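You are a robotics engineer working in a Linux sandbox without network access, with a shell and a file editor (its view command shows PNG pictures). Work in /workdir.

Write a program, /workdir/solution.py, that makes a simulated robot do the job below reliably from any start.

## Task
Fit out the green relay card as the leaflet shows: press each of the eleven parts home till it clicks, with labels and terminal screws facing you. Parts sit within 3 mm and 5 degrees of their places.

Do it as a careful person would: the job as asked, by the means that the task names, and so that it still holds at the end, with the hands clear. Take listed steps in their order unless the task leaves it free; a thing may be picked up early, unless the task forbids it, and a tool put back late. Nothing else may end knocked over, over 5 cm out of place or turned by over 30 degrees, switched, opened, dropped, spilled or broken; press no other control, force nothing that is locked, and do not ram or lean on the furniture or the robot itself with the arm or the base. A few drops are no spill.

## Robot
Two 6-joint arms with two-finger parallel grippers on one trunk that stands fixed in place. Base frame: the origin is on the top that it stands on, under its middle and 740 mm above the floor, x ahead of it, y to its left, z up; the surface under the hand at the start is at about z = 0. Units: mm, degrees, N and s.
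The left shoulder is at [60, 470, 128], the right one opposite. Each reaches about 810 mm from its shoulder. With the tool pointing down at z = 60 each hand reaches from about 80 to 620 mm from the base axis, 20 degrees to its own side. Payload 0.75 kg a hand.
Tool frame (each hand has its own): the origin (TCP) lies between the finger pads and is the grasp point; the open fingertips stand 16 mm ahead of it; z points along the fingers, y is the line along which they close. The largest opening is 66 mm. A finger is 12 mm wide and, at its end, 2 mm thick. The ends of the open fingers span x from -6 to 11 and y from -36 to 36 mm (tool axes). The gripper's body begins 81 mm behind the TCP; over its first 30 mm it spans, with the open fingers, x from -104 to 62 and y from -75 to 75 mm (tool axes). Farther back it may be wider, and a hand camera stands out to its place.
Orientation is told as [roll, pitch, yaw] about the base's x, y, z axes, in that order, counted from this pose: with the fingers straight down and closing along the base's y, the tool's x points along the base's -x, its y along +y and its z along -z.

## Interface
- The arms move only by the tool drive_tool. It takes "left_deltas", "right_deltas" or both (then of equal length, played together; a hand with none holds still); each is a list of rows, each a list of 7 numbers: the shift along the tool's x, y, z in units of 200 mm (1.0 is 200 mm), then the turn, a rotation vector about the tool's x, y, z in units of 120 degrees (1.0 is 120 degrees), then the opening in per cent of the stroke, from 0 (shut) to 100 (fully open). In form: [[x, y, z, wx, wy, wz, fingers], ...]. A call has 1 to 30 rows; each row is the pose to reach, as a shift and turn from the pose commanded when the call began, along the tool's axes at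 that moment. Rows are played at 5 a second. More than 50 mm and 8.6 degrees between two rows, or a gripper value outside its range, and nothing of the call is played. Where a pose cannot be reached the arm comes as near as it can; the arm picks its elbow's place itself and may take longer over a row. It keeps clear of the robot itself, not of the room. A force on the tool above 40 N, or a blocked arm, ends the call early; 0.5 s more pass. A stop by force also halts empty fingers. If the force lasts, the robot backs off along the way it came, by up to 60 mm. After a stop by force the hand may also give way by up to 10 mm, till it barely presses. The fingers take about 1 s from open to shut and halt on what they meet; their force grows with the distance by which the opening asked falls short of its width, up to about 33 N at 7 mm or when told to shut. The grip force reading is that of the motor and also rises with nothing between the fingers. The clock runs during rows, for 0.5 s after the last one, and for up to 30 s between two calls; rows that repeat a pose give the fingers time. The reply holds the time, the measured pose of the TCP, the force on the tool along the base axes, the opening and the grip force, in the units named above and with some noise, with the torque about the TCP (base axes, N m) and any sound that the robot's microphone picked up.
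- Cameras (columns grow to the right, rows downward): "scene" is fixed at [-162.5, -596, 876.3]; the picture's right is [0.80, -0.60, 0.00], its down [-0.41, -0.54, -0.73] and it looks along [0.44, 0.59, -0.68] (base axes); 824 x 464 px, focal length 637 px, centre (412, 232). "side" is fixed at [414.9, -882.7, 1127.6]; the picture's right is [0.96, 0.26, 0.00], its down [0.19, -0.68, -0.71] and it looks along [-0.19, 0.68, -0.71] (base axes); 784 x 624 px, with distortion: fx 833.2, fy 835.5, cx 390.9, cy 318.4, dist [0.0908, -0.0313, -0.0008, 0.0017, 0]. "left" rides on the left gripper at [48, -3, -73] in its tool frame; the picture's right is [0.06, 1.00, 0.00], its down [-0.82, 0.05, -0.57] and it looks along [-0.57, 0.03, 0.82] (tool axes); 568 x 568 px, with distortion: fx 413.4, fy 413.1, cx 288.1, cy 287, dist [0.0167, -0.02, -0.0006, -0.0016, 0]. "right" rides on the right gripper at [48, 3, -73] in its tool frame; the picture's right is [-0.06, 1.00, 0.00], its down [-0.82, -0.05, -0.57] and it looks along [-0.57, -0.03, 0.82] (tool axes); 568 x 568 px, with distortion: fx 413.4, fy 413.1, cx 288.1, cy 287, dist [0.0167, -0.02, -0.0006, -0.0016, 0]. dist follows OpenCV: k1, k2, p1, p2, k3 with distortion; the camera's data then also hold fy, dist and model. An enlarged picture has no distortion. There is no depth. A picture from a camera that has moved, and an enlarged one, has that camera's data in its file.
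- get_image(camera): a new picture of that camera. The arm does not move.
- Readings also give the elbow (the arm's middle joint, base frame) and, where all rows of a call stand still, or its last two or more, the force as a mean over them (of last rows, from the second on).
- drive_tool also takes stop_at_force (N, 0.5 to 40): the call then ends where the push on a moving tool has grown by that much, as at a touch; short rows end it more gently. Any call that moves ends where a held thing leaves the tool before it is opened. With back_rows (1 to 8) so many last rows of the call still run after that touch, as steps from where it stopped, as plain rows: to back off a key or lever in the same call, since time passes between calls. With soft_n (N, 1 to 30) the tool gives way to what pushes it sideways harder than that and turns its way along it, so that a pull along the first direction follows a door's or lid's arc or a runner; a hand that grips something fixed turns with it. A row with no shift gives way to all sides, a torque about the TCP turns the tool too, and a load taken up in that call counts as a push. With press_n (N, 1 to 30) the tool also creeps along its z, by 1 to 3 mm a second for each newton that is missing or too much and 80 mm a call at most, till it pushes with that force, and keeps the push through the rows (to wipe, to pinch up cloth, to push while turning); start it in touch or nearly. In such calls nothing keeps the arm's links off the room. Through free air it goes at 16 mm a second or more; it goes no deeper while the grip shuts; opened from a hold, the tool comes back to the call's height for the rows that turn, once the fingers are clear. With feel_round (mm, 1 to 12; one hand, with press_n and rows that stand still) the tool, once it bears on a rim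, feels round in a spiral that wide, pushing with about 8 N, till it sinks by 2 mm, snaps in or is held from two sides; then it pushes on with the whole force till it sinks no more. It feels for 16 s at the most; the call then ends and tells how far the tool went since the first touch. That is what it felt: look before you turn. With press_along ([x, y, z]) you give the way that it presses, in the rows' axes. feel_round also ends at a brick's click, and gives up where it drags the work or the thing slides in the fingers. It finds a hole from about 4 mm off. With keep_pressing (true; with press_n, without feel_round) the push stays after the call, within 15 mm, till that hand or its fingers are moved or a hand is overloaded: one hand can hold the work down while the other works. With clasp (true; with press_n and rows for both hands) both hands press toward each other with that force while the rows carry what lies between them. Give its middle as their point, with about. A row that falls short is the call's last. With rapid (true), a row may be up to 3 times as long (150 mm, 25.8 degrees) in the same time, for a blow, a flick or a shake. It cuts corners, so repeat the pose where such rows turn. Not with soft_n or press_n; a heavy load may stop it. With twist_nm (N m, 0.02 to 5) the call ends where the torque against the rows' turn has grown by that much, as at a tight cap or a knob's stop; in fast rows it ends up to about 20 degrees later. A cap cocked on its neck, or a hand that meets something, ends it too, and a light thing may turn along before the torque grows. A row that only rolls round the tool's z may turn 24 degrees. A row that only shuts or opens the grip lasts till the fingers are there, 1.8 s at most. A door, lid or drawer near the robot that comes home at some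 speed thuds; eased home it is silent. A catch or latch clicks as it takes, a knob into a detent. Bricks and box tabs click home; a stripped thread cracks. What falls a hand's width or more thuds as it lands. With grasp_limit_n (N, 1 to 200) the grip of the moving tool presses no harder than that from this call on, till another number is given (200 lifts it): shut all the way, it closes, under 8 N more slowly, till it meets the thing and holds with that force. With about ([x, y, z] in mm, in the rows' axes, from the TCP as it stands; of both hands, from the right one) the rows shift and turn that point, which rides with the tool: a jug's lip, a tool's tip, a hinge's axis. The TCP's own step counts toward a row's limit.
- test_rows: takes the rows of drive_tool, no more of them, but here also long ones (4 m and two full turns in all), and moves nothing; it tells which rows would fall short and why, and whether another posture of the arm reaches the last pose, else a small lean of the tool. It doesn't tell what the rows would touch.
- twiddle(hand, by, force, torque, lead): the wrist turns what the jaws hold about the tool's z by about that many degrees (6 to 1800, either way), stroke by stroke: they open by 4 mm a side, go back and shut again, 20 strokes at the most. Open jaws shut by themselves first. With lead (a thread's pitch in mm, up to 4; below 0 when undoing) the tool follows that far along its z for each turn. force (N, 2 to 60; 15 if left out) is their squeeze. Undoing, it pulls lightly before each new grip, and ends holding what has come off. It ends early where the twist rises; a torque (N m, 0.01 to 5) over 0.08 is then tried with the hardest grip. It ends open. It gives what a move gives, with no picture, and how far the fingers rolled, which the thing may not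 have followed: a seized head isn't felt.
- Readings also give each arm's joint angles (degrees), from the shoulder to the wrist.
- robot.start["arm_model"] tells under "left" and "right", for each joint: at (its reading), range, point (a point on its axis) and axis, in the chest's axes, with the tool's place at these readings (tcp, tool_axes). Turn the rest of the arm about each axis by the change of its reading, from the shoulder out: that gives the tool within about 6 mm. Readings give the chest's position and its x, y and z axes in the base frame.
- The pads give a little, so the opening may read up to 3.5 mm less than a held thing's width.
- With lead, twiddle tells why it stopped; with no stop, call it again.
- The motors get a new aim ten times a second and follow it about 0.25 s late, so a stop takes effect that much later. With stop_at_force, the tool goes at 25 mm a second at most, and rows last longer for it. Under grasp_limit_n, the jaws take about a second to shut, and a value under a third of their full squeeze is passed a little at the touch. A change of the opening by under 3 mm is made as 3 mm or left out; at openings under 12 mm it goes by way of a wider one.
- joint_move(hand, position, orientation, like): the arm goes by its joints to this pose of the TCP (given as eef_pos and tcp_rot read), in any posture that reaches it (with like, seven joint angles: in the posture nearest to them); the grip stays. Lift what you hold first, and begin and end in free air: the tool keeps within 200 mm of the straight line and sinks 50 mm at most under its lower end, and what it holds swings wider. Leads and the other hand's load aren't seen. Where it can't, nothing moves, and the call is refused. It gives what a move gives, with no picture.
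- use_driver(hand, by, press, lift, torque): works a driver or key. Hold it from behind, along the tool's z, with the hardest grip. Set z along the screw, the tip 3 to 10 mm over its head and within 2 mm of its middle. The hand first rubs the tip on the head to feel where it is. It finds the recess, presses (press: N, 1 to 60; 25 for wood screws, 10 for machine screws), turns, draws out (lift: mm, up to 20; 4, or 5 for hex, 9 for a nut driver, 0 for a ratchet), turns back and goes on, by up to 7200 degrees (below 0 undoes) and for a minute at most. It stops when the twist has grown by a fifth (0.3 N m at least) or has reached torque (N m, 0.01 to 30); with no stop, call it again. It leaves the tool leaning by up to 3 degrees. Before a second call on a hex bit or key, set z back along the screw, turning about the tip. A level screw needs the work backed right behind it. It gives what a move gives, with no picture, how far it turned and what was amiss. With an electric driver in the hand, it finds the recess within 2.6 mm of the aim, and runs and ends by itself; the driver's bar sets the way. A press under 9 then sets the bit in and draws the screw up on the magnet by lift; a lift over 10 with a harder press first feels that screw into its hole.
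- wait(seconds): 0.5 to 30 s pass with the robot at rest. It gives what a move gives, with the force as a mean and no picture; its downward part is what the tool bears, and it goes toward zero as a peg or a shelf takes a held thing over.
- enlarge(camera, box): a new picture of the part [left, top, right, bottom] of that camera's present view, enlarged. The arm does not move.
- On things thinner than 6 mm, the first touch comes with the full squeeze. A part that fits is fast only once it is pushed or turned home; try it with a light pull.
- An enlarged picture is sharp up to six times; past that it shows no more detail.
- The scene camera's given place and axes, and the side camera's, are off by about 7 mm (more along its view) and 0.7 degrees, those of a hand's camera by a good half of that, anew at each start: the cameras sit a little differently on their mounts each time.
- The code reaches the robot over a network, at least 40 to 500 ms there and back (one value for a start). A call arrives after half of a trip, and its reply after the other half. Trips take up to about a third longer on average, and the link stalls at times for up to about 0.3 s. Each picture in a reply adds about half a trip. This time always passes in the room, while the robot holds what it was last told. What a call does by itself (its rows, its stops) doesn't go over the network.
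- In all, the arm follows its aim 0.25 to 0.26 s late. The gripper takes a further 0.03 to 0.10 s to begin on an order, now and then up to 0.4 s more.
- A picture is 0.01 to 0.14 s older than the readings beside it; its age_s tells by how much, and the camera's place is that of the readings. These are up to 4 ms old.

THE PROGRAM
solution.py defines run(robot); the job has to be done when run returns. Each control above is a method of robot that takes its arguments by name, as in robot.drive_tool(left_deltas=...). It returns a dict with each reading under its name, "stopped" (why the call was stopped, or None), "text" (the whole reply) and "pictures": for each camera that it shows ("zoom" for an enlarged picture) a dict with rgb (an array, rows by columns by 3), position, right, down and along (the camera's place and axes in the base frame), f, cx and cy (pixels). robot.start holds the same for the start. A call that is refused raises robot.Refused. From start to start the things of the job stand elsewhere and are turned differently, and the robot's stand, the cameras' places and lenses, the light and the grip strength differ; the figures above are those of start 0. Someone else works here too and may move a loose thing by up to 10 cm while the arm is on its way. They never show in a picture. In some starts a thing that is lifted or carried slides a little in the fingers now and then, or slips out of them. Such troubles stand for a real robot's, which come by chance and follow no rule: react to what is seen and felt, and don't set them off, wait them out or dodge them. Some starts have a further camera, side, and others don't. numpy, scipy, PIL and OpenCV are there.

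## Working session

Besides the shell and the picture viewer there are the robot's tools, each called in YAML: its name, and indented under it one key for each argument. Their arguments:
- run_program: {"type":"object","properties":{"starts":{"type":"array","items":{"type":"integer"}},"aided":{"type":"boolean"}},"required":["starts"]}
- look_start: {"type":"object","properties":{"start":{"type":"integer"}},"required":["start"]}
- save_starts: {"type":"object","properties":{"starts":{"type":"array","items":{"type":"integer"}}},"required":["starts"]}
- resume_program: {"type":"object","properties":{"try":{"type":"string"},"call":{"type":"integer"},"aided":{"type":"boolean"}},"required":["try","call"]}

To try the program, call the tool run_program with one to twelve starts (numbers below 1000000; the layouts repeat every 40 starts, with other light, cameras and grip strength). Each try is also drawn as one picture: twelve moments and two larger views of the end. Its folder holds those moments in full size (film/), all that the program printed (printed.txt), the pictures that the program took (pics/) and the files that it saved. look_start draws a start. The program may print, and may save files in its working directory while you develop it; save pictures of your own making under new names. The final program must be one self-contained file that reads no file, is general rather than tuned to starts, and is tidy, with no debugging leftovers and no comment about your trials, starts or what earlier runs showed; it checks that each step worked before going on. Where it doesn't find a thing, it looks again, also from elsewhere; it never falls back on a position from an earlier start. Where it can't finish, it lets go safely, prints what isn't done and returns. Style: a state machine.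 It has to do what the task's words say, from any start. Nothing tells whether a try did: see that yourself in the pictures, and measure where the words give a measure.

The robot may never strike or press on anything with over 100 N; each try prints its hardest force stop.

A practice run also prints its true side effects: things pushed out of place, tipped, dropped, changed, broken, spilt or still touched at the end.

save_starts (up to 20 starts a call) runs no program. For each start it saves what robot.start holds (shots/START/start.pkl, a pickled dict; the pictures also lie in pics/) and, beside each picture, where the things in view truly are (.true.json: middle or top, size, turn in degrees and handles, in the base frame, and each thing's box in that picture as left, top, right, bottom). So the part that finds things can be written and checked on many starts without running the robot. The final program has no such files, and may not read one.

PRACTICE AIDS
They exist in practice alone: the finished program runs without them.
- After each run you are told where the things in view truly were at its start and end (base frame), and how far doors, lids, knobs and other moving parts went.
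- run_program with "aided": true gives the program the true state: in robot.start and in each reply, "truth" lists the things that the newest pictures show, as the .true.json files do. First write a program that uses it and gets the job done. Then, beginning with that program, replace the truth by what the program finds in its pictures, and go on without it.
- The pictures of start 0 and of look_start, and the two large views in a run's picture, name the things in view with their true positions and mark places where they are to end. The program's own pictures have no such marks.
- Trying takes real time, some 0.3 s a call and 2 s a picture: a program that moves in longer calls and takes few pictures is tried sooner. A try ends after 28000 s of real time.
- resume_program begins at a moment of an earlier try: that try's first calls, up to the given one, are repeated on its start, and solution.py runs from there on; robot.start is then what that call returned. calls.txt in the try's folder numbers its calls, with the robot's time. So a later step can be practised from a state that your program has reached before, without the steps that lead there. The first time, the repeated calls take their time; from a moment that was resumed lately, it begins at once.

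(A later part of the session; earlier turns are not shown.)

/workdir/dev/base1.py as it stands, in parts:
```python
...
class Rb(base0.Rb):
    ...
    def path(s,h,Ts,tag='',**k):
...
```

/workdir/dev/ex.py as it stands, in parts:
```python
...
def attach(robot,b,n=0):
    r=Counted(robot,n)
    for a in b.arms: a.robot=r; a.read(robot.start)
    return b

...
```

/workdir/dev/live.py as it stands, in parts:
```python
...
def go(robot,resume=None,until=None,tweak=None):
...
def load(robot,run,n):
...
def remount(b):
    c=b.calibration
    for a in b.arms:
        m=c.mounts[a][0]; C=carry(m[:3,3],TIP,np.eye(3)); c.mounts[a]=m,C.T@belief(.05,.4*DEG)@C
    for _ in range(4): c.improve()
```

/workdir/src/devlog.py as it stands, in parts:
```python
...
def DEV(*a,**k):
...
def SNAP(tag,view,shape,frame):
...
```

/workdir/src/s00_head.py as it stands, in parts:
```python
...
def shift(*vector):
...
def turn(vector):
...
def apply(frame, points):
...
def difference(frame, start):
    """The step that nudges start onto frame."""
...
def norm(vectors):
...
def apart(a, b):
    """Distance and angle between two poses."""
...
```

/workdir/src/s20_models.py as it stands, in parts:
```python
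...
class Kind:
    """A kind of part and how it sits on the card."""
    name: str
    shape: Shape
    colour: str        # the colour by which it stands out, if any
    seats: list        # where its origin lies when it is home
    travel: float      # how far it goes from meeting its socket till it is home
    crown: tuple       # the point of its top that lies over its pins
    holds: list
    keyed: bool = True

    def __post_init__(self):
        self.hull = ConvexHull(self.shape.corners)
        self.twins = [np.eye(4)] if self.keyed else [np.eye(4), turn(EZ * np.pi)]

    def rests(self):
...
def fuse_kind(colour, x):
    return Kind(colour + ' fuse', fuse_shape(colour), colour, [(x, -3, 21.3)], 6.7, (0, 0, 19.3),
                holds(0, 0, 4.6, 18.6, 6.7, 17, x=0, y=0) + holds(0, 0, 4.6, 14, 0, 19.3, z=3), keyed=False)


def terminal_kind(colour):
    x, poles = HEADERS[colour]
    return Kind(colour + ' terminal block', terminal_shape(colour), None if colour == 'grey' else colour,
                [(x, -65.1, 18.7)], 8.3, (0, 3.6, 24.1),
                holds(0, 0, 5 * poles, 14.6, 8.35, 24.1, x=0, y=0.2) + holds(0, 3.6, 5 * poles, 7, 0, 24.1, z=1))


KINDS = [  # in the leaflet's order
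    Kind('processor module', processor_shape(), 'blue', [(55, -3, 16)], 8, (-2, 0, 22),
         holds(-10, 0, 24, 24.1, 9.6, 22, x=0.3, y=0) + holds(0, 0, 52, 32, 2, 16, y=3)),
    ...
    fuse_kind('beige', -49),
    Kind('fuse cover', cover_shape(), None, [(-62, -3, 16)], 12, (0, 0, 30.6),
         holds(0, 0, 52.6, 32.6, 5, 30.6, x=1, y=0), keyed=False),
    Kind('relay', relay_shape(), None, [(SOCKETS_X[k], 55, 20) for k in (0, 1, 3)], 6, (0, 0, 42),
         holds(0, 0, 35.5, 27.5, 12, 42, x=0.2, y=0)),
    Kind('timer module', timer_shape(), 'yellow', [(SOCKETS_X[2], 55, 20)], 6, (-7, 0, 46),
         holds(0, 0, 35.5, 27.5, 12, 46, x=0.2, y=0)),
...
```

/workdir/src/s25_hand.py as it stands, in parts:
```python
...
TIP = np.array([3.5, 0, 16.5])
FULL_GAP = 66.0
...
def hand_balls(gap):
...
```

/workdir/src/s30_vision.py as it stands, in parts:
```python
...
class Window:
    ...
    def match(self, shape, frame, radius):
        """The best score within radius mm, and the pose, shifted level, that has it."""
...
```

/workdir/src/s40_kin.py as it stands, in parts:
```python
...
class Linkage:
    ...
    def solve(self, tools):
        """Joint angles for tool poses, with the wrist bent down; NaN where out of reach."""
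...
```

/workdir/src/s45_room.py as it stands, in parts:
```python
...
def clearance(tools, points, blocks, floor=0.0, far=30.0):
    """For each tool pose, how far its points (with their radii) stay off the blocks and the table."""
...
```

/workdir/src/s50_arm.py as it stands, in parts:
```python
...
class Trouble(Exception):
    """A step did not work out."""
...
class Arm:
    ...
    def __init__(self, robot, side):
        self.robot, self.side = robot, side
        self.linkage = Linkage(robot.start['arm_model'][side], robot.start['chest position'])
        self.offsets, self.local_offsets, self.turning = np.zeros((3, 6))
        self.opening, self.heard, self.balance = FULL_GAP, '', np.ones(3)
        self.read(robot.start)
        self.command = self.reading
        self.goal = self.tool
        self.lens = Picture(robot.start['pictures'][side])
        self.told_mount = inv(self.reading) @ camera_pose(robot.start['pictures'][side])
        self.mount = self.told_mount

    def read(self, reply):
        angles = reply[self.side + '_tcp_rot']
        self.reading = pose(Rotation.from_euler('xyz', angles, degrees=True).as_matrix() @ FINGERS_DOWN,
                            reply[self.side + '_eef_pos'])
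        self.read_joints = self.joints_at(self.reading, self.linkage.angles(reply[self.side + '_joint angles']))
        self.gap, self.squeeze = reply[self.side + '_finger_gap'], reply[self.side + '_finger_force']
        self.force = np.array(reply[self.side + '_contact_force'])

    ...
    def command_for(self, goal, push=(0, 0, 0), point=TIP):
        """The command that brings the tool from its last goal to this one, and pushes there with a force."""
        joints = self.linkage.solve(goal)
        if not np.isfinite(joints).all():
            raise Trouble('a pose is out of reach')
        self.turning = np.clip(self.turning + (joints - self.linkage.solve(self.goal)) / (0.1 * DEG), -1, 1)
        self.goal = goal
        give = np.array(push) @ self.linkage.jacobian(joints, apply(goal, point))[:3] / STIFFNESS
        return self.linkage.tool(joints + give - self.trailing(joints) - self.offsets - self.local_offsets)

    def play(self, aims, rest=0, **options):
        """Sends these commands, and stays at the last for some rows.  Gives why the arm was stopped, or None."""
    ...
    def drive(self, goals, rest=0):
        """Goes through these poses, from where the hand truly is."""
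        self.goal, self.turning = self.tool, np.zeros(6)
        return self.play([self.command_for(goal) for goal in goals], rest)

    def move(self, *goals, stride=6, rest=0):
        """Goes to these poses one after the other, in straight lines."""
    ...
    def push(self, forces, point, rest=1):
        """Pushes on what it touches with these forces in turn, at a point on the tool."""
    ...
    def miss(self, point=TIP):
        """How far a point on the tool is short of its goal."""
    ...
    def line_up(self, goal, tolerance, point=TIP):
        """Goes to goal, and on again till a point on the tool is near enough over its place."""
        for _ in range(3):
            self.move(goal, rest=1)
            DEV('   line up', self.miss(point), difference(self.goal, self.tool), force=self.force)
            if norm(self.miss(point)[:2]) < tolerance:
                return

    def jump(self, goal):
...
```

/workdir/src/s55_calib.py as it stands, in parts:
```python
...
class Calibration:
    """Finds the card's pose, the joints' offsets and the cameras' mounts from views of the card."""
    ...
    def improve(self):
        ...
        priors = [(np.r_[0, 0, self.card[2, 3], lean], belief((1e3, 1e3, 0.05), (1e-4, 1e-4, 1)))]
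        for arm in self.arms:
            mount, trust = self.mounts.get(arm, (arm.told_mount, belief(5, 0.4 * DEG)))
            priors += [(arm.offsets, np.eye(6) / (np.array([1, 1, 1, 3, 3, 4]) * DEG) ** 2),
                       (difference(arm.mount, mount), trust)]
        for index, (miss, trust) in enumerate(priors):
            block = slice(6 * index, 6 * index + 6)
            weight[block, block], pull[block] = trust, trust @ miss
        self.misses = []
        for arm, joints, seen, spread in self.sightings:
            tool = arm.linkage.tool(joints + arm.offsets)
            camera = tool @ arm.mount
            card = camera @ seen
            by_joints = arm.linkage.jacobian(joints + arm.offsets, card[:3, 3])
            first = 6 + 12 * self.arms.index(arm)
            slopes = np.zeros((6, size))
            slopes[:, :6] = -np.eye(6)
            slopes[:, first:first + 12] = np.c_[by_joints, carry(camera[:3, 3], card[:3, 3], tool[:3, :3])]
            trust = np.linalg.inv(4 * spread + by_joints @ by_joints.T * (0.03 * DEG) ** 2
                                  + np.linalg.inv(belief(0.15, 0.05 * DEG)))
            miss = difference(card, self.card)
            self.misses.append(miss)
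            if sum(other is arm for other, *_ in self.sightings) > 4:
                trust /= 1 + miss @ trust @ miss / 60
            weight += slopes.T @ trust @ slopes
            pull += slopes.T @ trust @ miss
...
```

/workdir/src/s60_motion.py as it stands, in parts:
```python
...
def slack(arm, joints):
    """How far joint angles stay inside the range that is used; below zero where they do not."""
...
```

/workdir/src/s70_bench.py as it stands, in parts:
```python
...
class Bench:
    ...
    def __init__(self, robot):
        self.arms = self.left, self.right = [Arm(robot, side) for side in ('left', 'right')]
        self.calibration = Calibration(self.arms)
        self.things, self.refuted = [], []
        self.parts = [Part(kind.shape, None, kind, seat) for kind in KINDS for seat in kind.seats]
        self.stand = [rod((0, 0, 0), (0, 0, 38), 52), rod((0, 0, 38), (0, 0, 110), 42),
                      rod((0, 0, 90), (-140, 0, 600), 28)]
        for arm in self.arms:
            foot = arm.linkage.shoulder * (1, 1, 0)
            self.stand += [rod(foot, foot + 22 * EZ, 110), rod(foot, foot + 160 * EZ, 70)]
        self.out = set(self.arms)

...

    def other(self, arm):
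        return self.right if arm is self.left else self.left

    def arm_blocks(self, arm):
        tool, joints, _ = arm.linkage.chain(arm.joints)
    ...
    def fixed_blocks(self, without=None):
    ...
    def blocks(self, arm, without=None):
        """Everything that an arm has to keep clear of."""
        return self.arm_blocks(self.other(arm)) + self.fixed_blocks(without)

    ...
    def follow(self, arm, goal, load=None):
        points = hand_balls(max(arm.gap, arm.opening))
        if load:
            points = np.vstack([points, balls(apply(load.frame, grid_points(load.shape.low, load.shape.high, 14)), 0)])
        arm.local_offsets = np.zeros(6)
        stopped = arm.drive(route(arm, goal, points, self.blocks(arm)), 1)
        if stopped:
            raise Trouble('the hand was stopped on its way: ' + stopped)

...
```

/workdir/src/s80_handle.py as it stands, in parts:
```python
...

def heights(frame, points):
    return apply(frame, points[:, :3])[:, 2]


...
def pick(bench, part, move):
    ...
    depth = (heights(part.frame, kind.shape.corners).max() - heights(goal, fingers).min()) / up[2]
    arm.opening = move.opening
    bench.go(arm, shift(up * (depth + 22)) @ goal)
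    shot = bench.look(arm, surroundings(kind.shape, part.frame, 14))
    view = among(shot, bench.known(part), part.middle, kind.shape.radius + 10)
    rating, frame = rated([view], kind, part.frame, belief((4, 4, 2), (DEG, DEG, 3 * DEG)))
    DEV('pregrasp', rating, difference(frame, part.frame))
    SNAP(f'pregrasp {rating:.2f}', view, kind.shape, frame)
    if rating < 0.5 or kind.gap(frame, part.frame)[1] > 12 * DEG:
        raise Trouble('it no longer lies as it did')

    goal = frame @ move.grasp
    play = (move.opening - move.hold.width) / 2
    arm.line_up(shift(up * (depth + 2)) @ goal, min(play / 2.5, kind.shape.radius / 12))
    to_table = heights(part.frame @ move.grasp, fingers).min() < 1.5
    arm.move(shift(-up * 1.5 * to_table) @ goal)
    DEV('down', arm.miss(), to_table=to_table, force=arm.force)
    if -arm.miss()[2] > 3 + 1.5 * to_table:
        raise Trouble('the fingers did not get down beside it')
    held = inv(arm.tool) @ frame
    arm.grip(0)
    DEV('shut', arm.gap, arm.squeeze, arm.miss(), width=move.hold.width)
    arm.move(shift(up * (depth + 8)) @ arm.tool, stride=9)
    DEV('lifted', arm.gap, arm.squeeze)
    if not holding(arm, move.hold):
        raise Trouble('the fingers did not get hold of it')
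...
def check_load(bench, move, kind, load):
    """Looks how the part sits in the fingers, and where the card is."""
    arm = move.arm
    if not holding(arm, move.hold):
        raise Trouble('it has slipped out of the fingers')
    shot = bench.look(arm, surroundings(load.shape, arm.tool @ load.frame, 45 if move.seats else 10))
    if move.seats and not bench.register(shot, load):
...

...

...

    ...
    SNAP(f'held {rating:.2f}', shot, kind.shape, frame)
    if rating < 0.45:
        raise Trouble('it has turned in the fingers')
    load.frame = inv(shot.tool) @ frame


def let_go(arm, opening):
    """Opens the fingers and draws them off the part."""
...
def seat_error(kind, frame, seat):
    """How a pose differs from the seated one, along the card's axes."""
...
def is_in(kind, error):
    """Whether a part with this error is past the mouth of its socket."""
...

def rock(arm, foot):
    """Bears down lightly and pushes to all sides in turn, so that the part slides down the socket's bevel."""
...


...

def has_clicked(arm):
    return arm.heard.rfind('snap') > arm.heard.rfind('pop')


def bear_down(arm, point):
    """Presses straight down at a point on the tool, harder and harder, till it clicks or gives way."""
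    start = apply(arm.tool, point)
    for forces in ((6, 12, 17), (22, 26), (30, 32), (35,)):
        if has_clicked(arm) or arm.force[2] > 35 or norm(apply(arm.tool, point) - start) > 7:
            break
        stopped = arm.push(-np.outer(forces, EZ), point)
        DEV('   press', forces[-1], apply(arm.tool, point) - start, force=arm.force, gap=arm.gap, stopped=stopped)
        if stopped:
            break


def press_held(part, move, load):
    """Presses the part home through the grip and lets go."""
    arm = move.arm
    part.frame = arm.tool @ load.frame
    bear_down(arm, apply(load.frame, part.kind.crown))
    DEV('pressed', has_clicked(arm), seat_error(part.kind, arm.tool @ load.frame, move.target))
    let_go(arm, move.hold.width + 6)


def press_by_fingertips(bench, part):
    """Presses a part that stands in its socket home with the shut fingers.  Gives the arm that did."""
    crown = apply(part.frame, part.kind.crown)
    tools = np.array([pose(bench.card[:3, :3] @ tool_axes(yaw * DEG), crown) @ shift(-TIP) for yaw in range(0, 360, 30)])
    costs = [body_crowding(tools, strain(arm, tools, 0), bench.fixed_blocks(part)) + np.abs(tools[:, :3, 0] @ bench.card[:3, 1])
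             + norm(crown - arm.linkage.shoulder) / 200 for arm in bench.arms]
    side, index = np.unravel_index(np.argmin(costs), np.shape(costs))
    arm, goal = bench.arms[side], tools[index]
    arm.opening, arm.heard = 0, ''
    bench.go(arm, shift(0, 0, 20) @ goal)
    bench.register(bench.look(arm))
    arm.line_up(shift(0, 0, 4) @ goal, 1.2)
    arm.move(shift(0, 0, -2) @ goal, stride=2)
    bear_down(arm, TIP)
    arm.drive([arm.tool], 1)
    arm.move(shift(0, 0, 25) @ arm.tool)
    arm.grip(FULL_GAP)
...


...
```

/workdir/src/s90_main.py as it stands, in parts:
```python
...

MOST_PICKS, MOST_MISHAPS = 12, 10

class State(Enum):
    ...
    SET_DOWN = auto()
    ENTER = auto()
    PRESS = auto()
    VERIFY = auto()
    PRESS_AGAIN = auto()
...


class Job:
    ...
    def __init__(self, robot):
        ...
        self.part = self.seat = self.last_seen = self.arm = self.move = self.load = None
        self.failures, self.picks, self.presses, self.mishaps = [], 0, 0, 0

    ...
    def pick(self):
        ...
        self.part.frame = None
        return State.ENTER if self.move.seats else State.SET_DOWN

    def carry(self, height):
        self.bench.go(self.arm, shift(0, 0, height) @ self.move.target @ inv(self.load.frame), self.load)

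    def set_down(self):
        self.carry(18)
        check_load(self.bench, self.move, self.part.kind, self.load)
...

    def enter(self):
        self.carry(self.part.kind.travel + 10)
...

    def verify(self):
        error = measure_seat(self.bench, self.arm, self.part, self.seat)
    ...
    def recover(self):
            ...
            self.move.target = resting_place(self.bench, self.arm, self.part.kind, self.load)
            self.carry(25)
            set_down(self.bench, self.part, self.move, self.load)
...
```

View /workdir/start0/pics/000_scene.png

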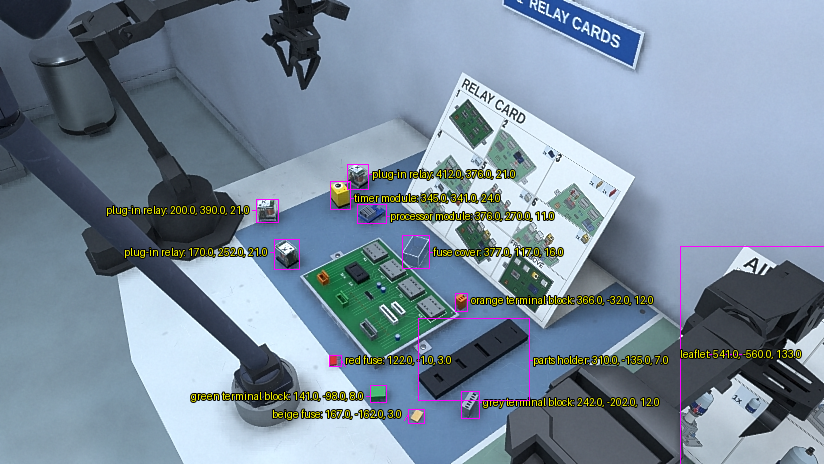

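```bash
cd /workdir && python - <<'E'
import re
def sub(f,a,b,c=1):
    s=open(f).read(); assert a in s,(f,a); open(f,'w').write(s.replace(a,b,c))
f='src/s50_arm.py'
sub(f,"""        self.robot, self.side = robot, side
""","""        self.robot, self.side, self.other = robot, side, None
""")
sub(f,"""                self.command = self.reading
                return reply['stopped']""","""                self.other.read(reply)
                self.command, self.other.command = self.reading, self.other.reading
                return reply['stopped']""")
sub(f,"""        self.goal, self.turning = self.tool, np.zeros(6)
        return self.play([self.command_for(self.goal, force, point) for force in forces], rest)""",
"""        self.goal, self.turning = self.tool, np.zeros(6)
        return self.play([self.command_for(shift(0, 0, -2) @ self.tool, force, point) for force in forces], rest)""")
sub(f,"""        for _ in range(3):
            self.move(goal, rest=1)
            DEV('   line up', self.miss(point), difference(self.goal, self.tool), force=self.force)
            if norm(self.miss(point)[:2]) < tolerance:
                return
""","""        misses = []
        for _ in range(4):
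            self.move(goal, rest=1)
            misses.append(self.miss(point) * (1, 1, 0))
            DEV('   line up', self.miss(point), trim=self.trim, force=self.force)
            if norm(misses[-1]) < tolerance * (0.8 + 0.2 * len(misses)):
                return
            if len(misses) > 1:
                self.trim = self.trim + 0.35 * (misses[-1] + misses[-2])
""")
sub(f,"""        joints = self.linkage.solve(goal)
        if not np.isfinite(joints).all():
            raise Trouble('a pose is out of reach')
        self.turning = np.clip(self.turning + (joints - self.linkage.solve(self.goal)) / (0.1 * DEG), -1, 1)""",
"""        joints, before = self.linkage.solve(shift(self.trim) @ np.array([goal, self.goal]))
        if not np.isfinite(joints - before).all():
            raise Trouble('a pose is out of reach')
        self.turning = np.clip(self.turning + (joints - before) / (0.1 * DEG), -1, 1)""")
sub(f,"""        self.opening, self.heard, self.balance = FULL_GAP, '', np.ones(3)
""","""        self.opening, self.heard, self.balance, self.trim = FULL_GAP, '', np.ones(3), np.zeros(3)
""")
f='src/s70_bench.py'
sub(f,"""        self.calibration = Calibration(self.arms)
""","""        self.left.other, self.right.other = self.right, self.left
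        self.calibration = Calibration(self.arms)
""")
sub(f,"""    def other(self, arm):
        return self.right if arm is self.left else self.left

""","")
sub(f,"self.other(arm)","arm.other",-1)
sub(f,"        arm.local_offsets = np.zeros(6)\n","        arm.local_offsets, arm.trim = np.zeros(6), np.zeros(3)\n")
f='src/s20_models.py'
sub(f,"""    crown: tuple ""","""    force: float       # about how hard it has to be pressed
    crown: tuple """)
sub(f,"6.7, (0, 0, 19.3)","6.7, 6, (0, 0, 19.3)")
sub(f,"8.3, (0, 3.6, 24.1)","8.3, 18, (0, 3.6, 24.1)")
sub(f,"8, (-2, 0, 22)","8, 18, (-2, 0, 22)")
sub(f,"12, (0, 0, 30.6)","12, 14, (0, 0, 30.6)")
sub(f,"6, (0, 0, 42)","6, 24, (0, 0, 42)")
sub(f,"6, (-7, 0, 46)","6, 24, (-7, 0, 46)")

f='src/s80_handle.py'
s=open(f).read()
a=s.index('def rock('); b=s.index('def press_by_fingertips')
s=s[:a]+'''def has_clicked(arm):
    return arm.heard.rfind('snap') > arm.heard.rfind('pop')


def align(bench, move, kind, load, aside):
    """Brings the held part upright and just over its socket."""
    arm = move.arm
    for _ in range(3):
        check_load(bench, move, kind, load)
        goal = shift(aside) @ move.target @ inv(load.frame)
        if (slack(arm, arm.linkage.solve(goal)) < -4 * DEG
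                or clearance(goal, hand_balls(move.hold.width), bench.fixed_blocks())[0] < -2):
            break
        if apart(goal, arm.tool)[1] < 5 * DEG:
            return arm.line_up(shift(0, 0, kind.travel + 3) @ goal, 0.9, load.frame[:3, 3])
        arm.move(shift(0, 0, kind.travel + 10) @ goal, rest=1)
    raise Trouble('it has slid too far in the fingers')


def enter(move, kind, load):
    """Lowers the part into its socket.  If it catches on the bevel, pushes it gently to all sides in turn."""
    arm, foot = move.arm, load.frame[:3, 3]
    arm.heard = ''
    arm.move(shift(0, 0, -7) @ arm.goal, stride=2)
    DEV('enter', seat_error(kind, arm.tool @ load.frame, move.target), force=arm.force)
    angles = np.arange(13.0)
    sideways = min(3.0, kind.force / 4) * np.minimum(np.minimum(angles + 1, angles[::-1]) / 2, 1)
    for _ in range(2):
        arm.push(np.c_[sideways * np.cos(angles), sideways * np.sin(angles), np.full(len(angles), -3.0)], foot)
        error = seat_error(kind, arm.tool @ load.frame, move.target)
        DEV('rocked', error, force=arm.force, gap=arm.gap)
        if has_clicked(arm) or is_in(kind, error):
            return True
        if error[2] > kind.travel - 1:
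            break
    return False


def bear_down(arm, point, force):
    """Presses straight down at a point on the tool, harder and harder, till it clicks or slides aside."""
    start, last = apply(arm.tool, point), 0
    for level in np.unique(np.minimum(force + np.array([-3, 2, 6]), MOST_PUSH)):
        if has_clicked(arm) or arm.force[2] > 35 or norm((apply(arm.tool, point) - start)[:2]) > 2.5:
            return
        stopped = arm.push(-np.outer(np.linspace(last, level, 2 + int(level - last) // 5)[1:], EZ), point)
        DEV('   press', level, apply(arm.tool, point) - start, force=arm.force, gap=arm.gap, stopped=stopped)
        if stopped:
            return
        last = level


def back_out(move, kind, load):
    """Draws the held part straight up out of its socket."""
    arm = move.arm
    rise = kind.travel + 10 - seat_error(kind, arm.tool @ load.frame, move.target)[2]
    arm.move(shift(0, 0, rise) @ arm.tool, stride=4, rest=1)


'''+s[b:]
s=s.replace("    bear_down(arm, TIP)\n","    bear_down(arm, TIP, part.kind.force + 3)\n")
s=s.replace("def heights(frame","MOST_PUSH = 28.0\n\n\ndef heights(frame")
s=s.replace("if rating < 0.5 or kind.gap","if rating < 0.42 or kind.gap")
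s=s.replace("""    arm.move(shift(-up * 1.5 * to_table) @ goal)
""","""    arm.move(shift(-up * 2.5 * to_table) @ goal)
""").replace("3 + 1.5 * to_table","3 + 2.5 * to_table")
s=s.replace("if rating < 0.45:\n        raise Trouble('it has turned","if rating < 0.38:\n        raise Trouble('it has turned")
open(f,'w').write(s)

f='src/s90_main.py'
sub(f,"    ENTER = auto()\n    PRESS = auto()\n","    CARRY = auto()\n    ENTER = auto()\n    PRESS = auto()\n    BACK_OUT = auto()\n    RELEASE = auto()\n")
sub(f,"State.ENTER if self.move.seats","State.CARRY if self.move.seats")
s=open(f).read()
a=s.index('    def enter(self)'); b=s.index('    def verify')
s=s[:a]+'''    def carry(self):
        self.bring_over_target(self.part.kind.travel + 10)
        self.misses = 0
        return State.ENTER

    def enter(self):
        aside = 1.3 * (self.misses > 1) * rot(EZ * 2.4 * self.misses)[0]
        align(self.bench, self.move, self.part.kind, self.load, aside)
        return State.PRESS if enter(self.move, self.part.kind, self.load) else State.BACK_OUT

    def press(self):
        kind = self.part.kind
        bear_down(self.arm, apply(self.load.frame, kind.crown), kind.force)
        error = seat_error(kind, self.arm.tool @ self.load.frame, self.seat)
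        DEV('pressed', has_clicked(self.arm), error)
        stands = kind.force > 10 and is_in(kind, error) and error[2] < 2
        return State.RELEASE if has_clicked(self.arm) or stands else State.BACK_OUT

    def back_out(self):
        self.misses += 1
        back_out(self.move, self.part.kind, self.load)
        if self.misses == MOST_MISSES:
            raise Trouble('it does not go into its socket')
        return State.ENTER

    def release(self):
        self.part.frame, self.load = self.arm.tool @ self.load.frame, None
        let_go(self.arm, self.move.hold.width + 6)
        return State.VERIFY

'''+s[b:]
s=s.replace("def carry(self, height)","def bring_over_target(self, height)").replace("self.carry(18)","self.bring_over_target(18)").replace("self.carry(25)","self.bring_over_target(25)")
s=s.replace("MOST_PICKS, MOST_MISHAPS = 12, 10","MOST_PICKS, MOST_MISSES, MOST_MISHAPS = 12, 5, 10")
s=s.replace("self.failures, self.picks, self.presses, self.mishaps = [], 0, 0, 0","self.failures, self.picks, self.misses, self.presses, self.mishaps = [], 0, 0, 0, 0")
open(f,'w').write(s)
sub('dev/ex.py',"    for a in b.arms: a.robot=r; a.read(robot.start)\n","    for a in b.arms:\n        a.robot=r; a.read(robot.start); a.other=b.arms[a is b.arms[0]]\n        if not hasattr(a,'trim'): a.trim=np.zeros(3)\n")
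E
grep -n "other(" src/*.py
cat > solution.py <<'E'
import sys; sys.path.insert(0,'/workdir/dev')
import live
def run(robot):
    live.go(robot)
E
cat > dev/build.py <<'E'
import glob,re,sys
out=[]
for f in sorted(glob.glob('/workdir/src/s[0-9]*.py')):
    lines=[l for l in open(f).read().split('\n') if not re.match(r'from (s\d\d_\w+|devlog) import|\s*(DEV|SNAP)\(|\s*self\.misses( = \[\]|\.append)',l)]
    out.append('\n'.join(lines).strip('\n'))
s='\n\n\n'.join(out)+'\n'
s=s.replace('Rotation\n\n\ncv2','Rotation\n\ncv2')
s=re.sub(r'    def jump\(self.*?\n\n','',s,flags=re.S)
open(sys.argv[1] if len(sys.argv)>1 else '/workdir/solution.py','w').write(s)
compile(s,'solution','exec'); print(len(s.split('\n')),'lines')
E
python dev/build.py /tmp/sol.py && python -c "
import sys; sys.path.insert(0,'/tmp'); import sol; print('ok')"; python -m pyflakes /tmp/sol.py 2>&1 | head
```

```text
2384 lines
ok
python3.13: No module named pyflakes
```

run_program:
  starts: [0,2,3,4]

```text
start 0: the program ran to its end; ended at 2049 s after 959 calls; force stops 0; side effects: none; picture: runs/025_start0/film.png
truly, at the start (base frame, mm): plug-in relay middle [412.0, 376.0, 21.0], turned -79.0 degrees; plug-in relay middle [170.0, 252.0, 21.0], turned 99.0 degrees; plug-in relay middle [200.0, 390.0, 21.0], turned -32.0 degrees; timer module middle [345.0, 341.0, 24.0], turned 84.0 degrees; processor module middle [376.0, 270.0, 11.0], turned 11.0 degrees; orange terminal block middle [366.0, -32.0, 12.0], turned -176.0 degrees; green terminal block middle [141.0, -98.0, 8.0], turned -123.0 degrees; grey terminal block middle [242.0, -202.0, 12.0], turned -157.0 degrees; red fuse middle [122.0, -1.0, 3.0], turned 149.0 degrees; beige fuse middle [167.0, -162.0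, 3.0], turned -67.0 degrees; fuse cover middle [377.0, 117.0, 16.0], turned 30.0 degrees; clogged element middle [390.0, -440.0, 18.0], turned 90.0 degrees; leaflet middle [541.0, -560.0, 133.0], turned -90.0 degrees; scrap tray middle [280.0, -365.0, 15.0], turned -90.0 degrees; parts holder middle [310.0, -135.0, 7.0], turned -90.0 degrees
truly, at the end (base frame, mm): plug-in relay middle [412.0, 376.0, 21.0], turned -79.0 degrees; plug-in relay middle [170.0, 252.0, 21.0], turned 99.0 degrees; plug-in relay middle [200.0, 390.0, 21.0], turned -32.0 degrees; timer module middle [345.0, 341.0, 24.0], turned 84.0 degrees; processor module middle [376.0, 270.0, 11.0], turned 11.0 degrees; orange terminal block middle [366.0, -32.0, 12.0], turned -176.0 degrees; green terminal block middle [189.0, 90.0, 31.0], turned -90.0 degrees; grey terminal block middle [189.0, 5.0, 31.0], turned -90.0 degrees; red fuse middle [268.0, 286.0, 10.0], turned -16.0 degrees; beige fuse middle [252.0, 118.0, 31.0], turned 90.0 degrees; fuse cover middle [377.0, 117.0, 16.0], turned 30.0 degrees; clogged element middle [390.0, -440.0, 18.0], turned 90.0 degrees; scrap tray middle [280.0, -365.0, 15.0], turned -90.0 degrees; leaflet middle [541.0, -560.0, 133.0], turned -90.0 degrees; parts holder middle [310.0, -135.0, 7.0], turned -90.0 degrees
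ot get down beside it
relay: the fingers did not get down beside it
relay: the fingers did not get down beside it
relay: the fingers did not get down beside it
relay: the fingers did not get down beside it
relay: the fingers did not get down beside it
relay: the fingers did not get down beside it
relay: the fingers did not get down beside it
relay: the fingers did not get down beside it
relay: the fingers did not get down beside it
relay: the fingers did not get down beside it
relay: the fingers did not get down beside it
relay: the fingers did not get down beside it
relay: the fingers did not get down beside it
relay: the fingers did not get down beside it
relay: the fingers did not get down beside it
relay: the fingers did not get down beside it
relay: the fingers did not get down beside it
relay: the fingers did not get down beside it
relay: the fingers did not get down beside it
relay: the fingers did not get down beside it
relay: the fingers did not get down beside it
relay: the fingers did not get down beside it
relay: the fingers did not get down beside it
relay: the fingers did not get down beside it
relay: the fingers did not get down beside it
timer module: the fingers did not get down beside it
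timer module: the fingers did not get down beside it
timer module: the fingers did not get down beside it
timer module: the fingers did not get down beside it
timer module: the fingers did not get down beside it
timer module: the fingers did not get down beside it
timer module: the fingers did not get down beside it
timer module: the fingers did not get down beside it
timer module: the fingers did not get down beside it
timer module: the fingers did not get down beside it
grey terminal block: the fingers did not get down beside it
green terminal block: the fingers did not get down beside it
green terminal block: the fingers did not get down beside it
orange terminal block: the fingers did not get down beside it
orange terminal block: a pose is out of reach
orange terminal block: a pose is out of reach
orange terminal block: the fingers did not get down beside it
orange terminal block: it no longer lies as it did
orange terminal block: it is not where it was thought to be
orange terminal block: there is no clear way
orange terminal block: there is no clear way
orange terminal block: there is no clear way
orange terminal block: there is no clear way
Not fitted: processor module, red fuse, fuse cover, relay, relay, relay, timer module, orange terminal block

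start 2: the program ran to its end; ended at 2922 s after 1404 calls; force stops 2, the hardest at 43 N; side effects: none; picture: runs/025_start2/film.png
truly, at the start (base frame, mm): plug-in relay middle [178.0, 347.0, 21.0], turned 97.0 degrees; plug-in relay middle [293.0, 402.0, 21.0], turned -2.0 degrees; plug-in relay middle [403.0, 330.0, 21.0], turned -60.0 degrees; timer module middle [209.0, 435.0, 24.0], turned 101.0 degrees; processor module middle [308.0, 307.0, 11.0], turned 7.0 degrees; orange terminal block middle [382.0, -172.0, 12.0], turned 96.0 degrees; green terminal block middle [425.0, 28.0, 8.0], turned 157.0 degrees; grey terminal block middle [457.0, 245.0, 12.0], turned 44.0 degrees; red fuse middle [128.0, -50.0, 3.0], turned 113.0 degrees; beige fuse middle [445.0, 92.0, 3.0], turned -148.0 degrees; fuse cover middle [120.0, 82.0, 16.0], turned 21.0 degrees; clogged element middle [440.0, -390.0, 18.0], turned 90.0 degrees; leaflet middle [591.0, -510.0, 133.0], turned -90.0 degrees; scrap tray middle [330.0, -315.0, 15.0], turned -90.0 degrees; parts holder middle [360.0, -85.0, 7.0], turned -90.0 degrees
truly, at the end (base frame, mm): plug-in relay middle [360.0, 149.0, 41.0], turned -91.0 degrees; plug-in relay middle [293.0, 402.0, 21.0], turned -2.0 degrees; plug-in relay middle [360.0, 207.0, 41.0], turned -90.0 degrees; timer module middle [209.0, 435.0, 24.0], turned 101.0 degrees; processor module middle [308.0, 307.0, 11.0], turned 7.0 degrees; orange terminal block middle [382.0, -172.0, 12.0], turned 96.0 degrees; green terminal block middle [425.0, 28.0, 8.0], turned 157.0 degrees; grey terminal block middle [457.0, 245.0, 12.0], turned 44.0 degrees; red fuse middle [142.0, -103.0, 3.0], turned -130.0 degrees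; beige fuse middle [158.0, 188.0, 3.0], turned 25.0 degrees; fuse cover middle [126.0, 58.0, 16.0], turned 25.0 degrees; clogged element middle [440.0, -390.0, 18.0], turned 90.0 degrees; scrap tray middle [330.0, -315.0, 15.0], turned -90.0 degrees; leaflet middle [591.0, -510.0, 133.0], turned -90.0 degrees; parts holder middle [360.0, -85.0, 7.0], turned -90.0 degrees
le: the fingers did not get down beside it
timer module: the fingers did not get down beside it
timer module: the fingers did not get down beside it
timer module: the fingers did not get down beside it
timer module: the fingers did not get down beside it
timer module: the fingers did not get down beside it
timer module: the fingers did not get down beside it
timer module: the fingers did not get down beside it
timer module: the fingers did not get down beside it
timer module: the fingers did not get down beside it
grey terminal block: the fingers did not get down beside it
grey terminal block: the fingers did not get down beside it
grey terminal block: the fingers did not get down beside it
grey terminal block: the fingers did not get down beside it
grey terminal block: the fingers did not get down beside it
grey terminal block: the fingers did not get down beside it
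grey terminal block: the fingers did not get down beside it
grey terminal block: the fingers did not get down beside it
grey terminal block: the fingers did not get down beside it
grey terminal block: the fingers did not get down beside it
green terminal block: the fingers did not get down beside it
green terminal block: the fingers did not get down beside it
green terminal block: the fingers did not get down beside it
green terminal block: the fingers did not get down beside it
green terminal block: the fingers did not get down beside it
green terminal block: the fingers did not get down beside it
green terminal block: the fingers did not get down beside it
green terminal block: the fingers did not get down beside it
green terminal block: the fingers did not get down beside it
green terminal block: the fingers did not get down beside it
orange terminal block: the fingers did not get down beside it
orange terminal block: the fingers did not get down beside it
orange terminal block: the fingers did not get down beside it
orange terminal block: the fingers did not get down beside it
orange terminal block: the fingers did not get down beside it
orange terminal block: the fingers did not get down beside it
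orange terminal block: the fingers did not get down beside it
orange terminal block: the fingers did not get down beside it
orange terminal block: the fingers did not get down beside it
orange terminal block: the fingers did not get down beside it
Not fitted: processor module, red fuse, beige fuse, fuse cover, relay, timer module, grey terminal block, green terminal block, orange terminal block

start 3: the program ran to its end; ended at 2007 s after 976 calls; force stops 0; side effects: none; picture: runs/025_start3/film.png
truly, at the start (base frame, mm): plug-in relay middle [214.0, 320.0, 21.0], turned 154.0 degrees; plug-in relay middle [96.0, 327.0, 21.0], turned -58.0 degrees; plug-in relay middle [324.0, 365.0, 21.0], turned 114.0 degrees; timer module middle [390.0, 27.0, 24.0], turned -128.0 degrees; processor module middle [375.0, 441.0, 11.0], turned -170.0 degrees; orange terminal block middle [432.0, -195.0, 12.0], turned -7.0 degrees; green terminal block middle [117.0, -218.0, 8.0], turned -64.0 degrees; grey terminal block middle [532.0, -207.0, 12.0], turned 90.0 degrees; red fuse middle [318.0, -235.0, 3.0], turned 107.0 degrees; beige fuse middle [319.0, -96.0, 3.0], turned 150.0 degrees; fuse cover middle [391.0, -296.0, 16.0], turned -116.0 degrees; parts holder middle [274.0, -141.0, 7.0], turned -86.0 degrees; leaflet middle [552.0, 62.0, 133.0], turned -90.0 degrees; scrap tray middle [280.0, -365.0, 15.0], turned -90.0 degrees
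truly, at the end (base frame, mm): plug-in relay middle [310.0, 99.0, 41.0], turned -90.0 degrees; plug-in relay middle [319.0, 265.0, 21.0], turned -133.0 degrees; plug-in relay middle [324.0, 365.0, 21.0], turned 114.0 degrees; timer module middle [390.0, 27.0, 24.0], turned -128.0 degrees; processor module middle [375.0, 441.0, 11.0], turned -170.0 degrees; orange terminal block middle [432.0, -195.0, 12.0], turned -7.0 degrees; green terminal block middle [117.0, -218.0, 8.0], turned -64.0 degrees; grey terminal block middle [532.0, -207.0, 12.0], turned 90.0 degrees; red fuse middle [318.0, -235.0, 3.0], turned 107.0 degrees; beige fuse middle [447.0, 353.0, 3.0], turned 103.0 degrees; fuse cover middle [391.0, -296.0, 16.0], turned -116.0 degrees; clogged element middle [390.0, -440.0, 18.0], turned 90.0 degrees; scrap tray middle [280.0, -365.0, 15.0], turned -90.0 degrees; leaflet middle [554.0, -568.0, 133.0], turned -90.0 degrees; parts holder middle [274.0, -141.0, 7.0], turned -86.0 degrees
he fingers did not get down beside it
timer module: the fingers did not get down beside it
timer module: the fingers did not get down beside it
timer module: the fingers did not get down beside it
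timer module: the fingers did not get down beside it
timer module: the fingers did not get down beside it
timer module: the fingers did not get down beside it
timer module: the fingers did not get down beside it
timer module: the fingers did not get down beside it
timer module: the fingers did not get down beside it
grey terminal block: the fingers did not get down beside it
grey terminal block: the fingers did not get down beside it
grey terminal block: the fingers did not get down beside it
grey terminal block: the fingers did not get down beside it
grey terminal block: the fingers did not get down beside it
grey terminal block: the fingers did not get down beside it
grey terminal block: the fingers did not get down beside it
grey terminal block: the fingers did not get down beside it
grey terminal block: the fingers did not get down beside it
grey terminal block: the fingers did not get down beside it
green terminal block: the fingers did not get down beside it
green terminal block: the fingers did not get down beside it
green terminal block: the fingers did not get down beside it
green terminal block: the fingers did not get down beside it
green terminal block: the fingers did not get down beside it
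green terminal block: the fingers did not get down beside it
green terminal block: the fingers did not get down beside it
green terminal block: the fingers did not get down beside it
green terminal block: the fingers did not get down beside it
green terminal block: the fingers did not get down beside it
orange terminal block: it is not where it was thought to be
orange terminal block: the fingers did not get down beside it
orange terminal block: the fingers did not get down beside it
orange terminal block: the fingers did not get down beside it
orange terminal block: the fingers did not get down beside it
orange terminal block: the fingers did not get down beside it
orange terminal block: the fingers did not get down beside it
orange terminal block: the fingers did not get down beside it
orange terminal block: the fingers did not get down beside it
orange terminal block: the fingers did not get down beside it
Not fitted: processor module, red fuse, beige fuse, fuse cover, relay, relay, timer module, grey terminal block, green terminal block, orange terminal block

start 4: the program ran to its end; ended at 2199 s after 1052 calls; force stops 0; side effects: none; picture: runs/025_start4/film.png
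truly, at the start (base frame, mm): plug-in relay middle [135.0, 112.0, 21.0], turned 176.0 degrees; plug-in relay middle [198.0, 282.0, 21.0], turned -74.0 degrees; plug-in relay middle [384.0, 388.0, 21.0], turned -166.0 degrees; timer module middle [399.0, 332.0, 24.0], turned -153.0 degrees; processor module middle [464.0, 105.0, 11.0], turned -88.0 degrees; orange terminal block middle [415.0, 1.0, 12.0], turned 112.0 degrees; green terminal block middle [224.0, -166.0, 8.0], turned -21.0 degrees; grey terminal block middle [74.0, -61.0, 12.0], turned 70.0 degrees; red fuse middle [410.0, 154.0, 3.0], turned 11.0 degrees; beige fuse middle [342.0, -187.0, 3.0], turned 129.0 degrees; fuse cover middle [412.0, -215.0, 16.0], turned -158.0 degrees; parts holder middle [360.0, -85.0, 7.0], turned -90.0 degrees; leaflet middle [591.0, 120.0, 133.0], turned -90.0 degrees; scrap tray middle [330.0, -315.0, 15.0], turned -90.0 degrees; clogged element middle [440.0, -390.0, 18.0], turned 90.0 degrees
truly, at the end (base frame, mm): plug-in relay middle [135.0, 112.0, 21.0], turned 176.0 degrees; plug-in relay middle [198.0, 282.0, 21.0], turned -74.0 degrees; plug-in relay middle [384.0, 388.0, 21.0], turned -166.0 degrees; timer module middle [399.0, 332.0, 24.0], turned -153.0 degrees; processor module middle [464.0, 105.0, 11.0], turned -88.0 degrees; orange terminal block middle [144.0, 220.0, 8.0], turned -155.0 degrees; green terminal block middle [224.0, -166.0, 8.0], turned -21.0 degrees; grey terminal block middle [142.0, 37.0, 8.0], turned 157.0 degrees; red fuse middle [279.0, 314.0, 10.0], turned 44.0 degrees; beige fuse middle [342.0, -187.0, 3.0], turned 129.0 degrees; fuse cover middle [412.0, -215.0, 16.0], turned -158.0 degrees; clogged element middle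 [440.0, -390.0, 18.0], turned 90.0 degrees; scrap tray middle [330.0, -315.0, 15.0], turned -90.0 degrees; leaflet middle [591.0, -510.0, 133.0], turned -90.0 degrees
it
timer module: the fingers did not get down beside it
timer module: the fingers did not get down beside it
timer module: the fingers did not get down beside it
timer module: the fingers did not get down beside it
timer module: the fingers did not get down beside it
timer module: the fingers did not get down beside it
timer module: the fingers did not get down beside it
timer module: the fingers did not get down beside it
timer module: the fingers did not get down beside it
timer module: the fingers did not get down beside it
grey terminal block: the fingers did not get down beside it
grey terminal block: the fingers did not get down beside it
grey terminal block: it no longer lies as it did
grey terminal block: the fingers did not get down beside it
grey terminal block: it does not go into its socket
grey terminal block: the fingers did not get down beside it
grey terminal block: the fingers did not get down beside it
grey terminal block: the fingers did not get down beside it
grey terminal block: the fingers did not get down beside it
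grey terminal block: the fingers did not get down beside it
green terminal block: the fingers did not get down beside it
green terminal block: the fingers did not get down beside it
green terminal block: the fingers did not get down beside it
green terminal block: the fingers did not get down beside it
green terminal block: the fingers did not get down beside it
green terminal block: the fingers did not get down beside it
green terminal block: the fingers did not get down beside it
green terminal block: the fingers did not get down beside it
green terminal block: the fingers did not get down beside it
green terminal block: the fingers did not get down beside it
orange terminal block: the fingers did not get down beside it
orange terminal block: the fingers did not get down beside it
orange terminal block: the fingers did not get down beside it
orange terminal block: the fingers did not get down beside it
orange terminal block: the fingers did not get down beside it
orange terminal block: the fingers did not get down beside it
orange terminal block: the fingers did not get down beside it
orange terminal block: the fingers did not get down beside it
orange terminal block: it does not go into its socket
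orange terminal block: the fingers did not get down beside it
Not fitted: processor module, red fuse, beige fuse, fuse cover, relay, relay, relay, timer module, grey terminal block, green terminal block, orange terminal block
```

```bash
cd /workdir; head -60 runs/025_start0/log.txt | cut -c1-200; tail -1 runs/025_start*/log.txt
```

```text
   0 #0 == SURVEY None
  81 #34 spotted processor module 0.69 [370.1 267.1 0.4 | -0.3 -0.6 10.3]
  83 #34 spotted timer module 0.82 [339.4 339.8 1.0 | 0.4 -0.9 84.1]
  94 #34 spotted relay 0.89 [413.1 374.1 -1.4 | 6.3 -7.8 -79.4]
  94 #34 spotted relay 0.73 [162.7 249.3 -0.2 | 0.1 -0.1 97.9]
  94 #34 spotted relay 0.67 [195.3 391.6 0.8 | 5.2 -1.6 -32.5]
  97 #34 spotted green terminal block 0.75 [145.1 -107.4 6.2 | 50.2 -92.4 -92.5]
 100 #34 spotted orange terminal block 0.74 [359.7 -32.0 2.1 | 0.6 1.4 -176.3]
 102 #34 spotted red fuse 0.84 [124.4 -8.1 2.7 | -107.6 30.5 108.8]
 105 #34 spotted beige fuse 0.73 [157.4 -155.7 1.7 | 53.6 79.6 -50.6]
 107 #34 spotted grey terminal block 0.82 [236.3 -205.3 -0.5 | 1.5 -2.2 -157.0]
 108 #34 spotted fuse cover 0.84 [370.3 115.2 1.2 | 0.9 0.0 30.4]
 108 #34 == CHOOSE None
 108 #34 == SEARCH processor module
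 108 #34 == INSPECT processor module
 128 #37 register q=0.00 support=0.00 tool=[-0.0 0.0 -0.0 | -0.0 -0.0 0.0]
 130 #37 inspect processor module [0.78 0.50 0.48 0.47] [371.5 266.7 -0.0 | 0.1 -0.4 11.0] moved=[1.57 0.01]
 130 #37    snap 1 inspect 0.78
 130 #37 == PICK processor module
 130 #37 move left 0.47 True [-10.0 -3.5 33.3 | 127.3 127.3 0.0] 38.00 [246.0 12.8 16.0 | 0.0 0.0 -89.8]
 135 #39 pregrasp 0.88 [-1.5 0.7 0.8 | 0.0 0.1 -0.2]
 135 #39    snap 2 pregrasp 0.88
 137 #40    line up [-3.4 0.53 -5.1] trim=[0.00 0.00 0.00] force=[-0.50 0.20 0.90]
 138 #41    line up [-3.3 0.42 -4.7] trim=[0.00 0.00 0.00] force=[-0.30 -0.30 1.80]
 139 #42    line up [-1.52 -0.60 -2.4] trim=[-2.3 0.33 0.00] force=[1.30 -0.50 0.30]
 140 #43 down [-1.83 -0.32 -5.6] to_table=False force=[0.90 0.10 0.90]
 140 #43 TROUBLE the fingers did not get down beside it
 140 #43 == RECOVER processor module
 140 #43 == SEARCH processor module
 140 #43 == INSPECT processor module
 144 #45 register q=0.00 support=0.00 tool=[-0.0 0.0 -0.0 | -0.0 0.0 0.0]
 145 #45 inspect processor module [0.78 0.50 0.50 0.48] [371.5 266.9 0.2 | 0.1 -0.5 11.0] moved=[0.26 0.00]
 145 #45    snap 3 inspect 0.78
 145 #45 == PICK processor module
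 145 #45 move left 0.49 True [-10.0 3.5 33.3 | 127.3 -127.3 0.0] 38.00 [246.0 12.8 16.0 | 0.0 0.0 -89.8]
 152 #47 pregrasp 0.90 [-1.7 1.1 0.8 | -0.1 0.3 0.1]
 152 #47    snap 4 pregrasp 0.90
 153 #48    line up [-3.7 0.55 -5.7] trim=[0.00 0.00 0.00] force=[-0.50 -0.30 1.00]
 154 #49    line up [-3.5 0.34 -5.4] trim=[0.00 0.00 0.00] force=[0.10 0.60 2.2]
 155 #50    line up [-0.84 -0.72 -2.7] trim=[-2.5 0.31 0.00] force=[1.20 -1.50 1.50]
 156 #51 down [-1.25 -0.61 -5.8] to_table=False force=[0.60 -0.10 0.80]
 156 #51 TROUBLE the fingers did not get down beside it
 156 #51 == RECOVER processor module
 156 #51 == SEARCH processor module
 156 #51 == INSPECT processor module
 159 #53 register q=0.00 support=0.00 tool=[0.0 0.0 -0.0 | -0.0 -0.0 -0.0]
 160 #53 inspect processor module [0.88 0.60 0.60 0.50] [369.2 267.8 0.6 | -0.2 -0.5 10.8] moved=[2.5 0.00]
 160 #53    snap 5 inspect 0.88
 160 #53 == PICK processor module
 161 #53 move left 0.60 True [-0.7 0.0 32.3 | 0.0 180.0 0.0] 38.10 [246.0 12.8 16.0 | 0.0 0.0 -89.8]
 166 #55 pregrasp 0.88 [0.9 -0.4 0.4 | 0.1 0.4 0.1]
 166 #55    snap 6 pregrasp 0.88
 167 #56    line up [-2.4 0.09 -4.3] trim=[0.00 0.00 0.00] force=[-0.90 -1.00 1.70]
 169 #57 down [-2.9 0.50 -5.5] to_table=False force=[0.20 0.10 2.2]
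 169 #57 TROUBLE the fingers did not get down beside it
 169 #57 == RECOVER processor module
 169 #57 == SEARCH processor module
 169 #57 == INSPECT processor module
 172 #59 register q=0.00 support=0.00 tool=[-0.0 0.0 -0.0 | -0.0 -0.0 0.0]
 173 #59 inspect processor module [0.80 0.59 0.50 0.41] [370.1 268.0 1.2 | 0.4 0.5 10.6] moved=[1.26 0.02]tail: option used in invalid context -- 1
```

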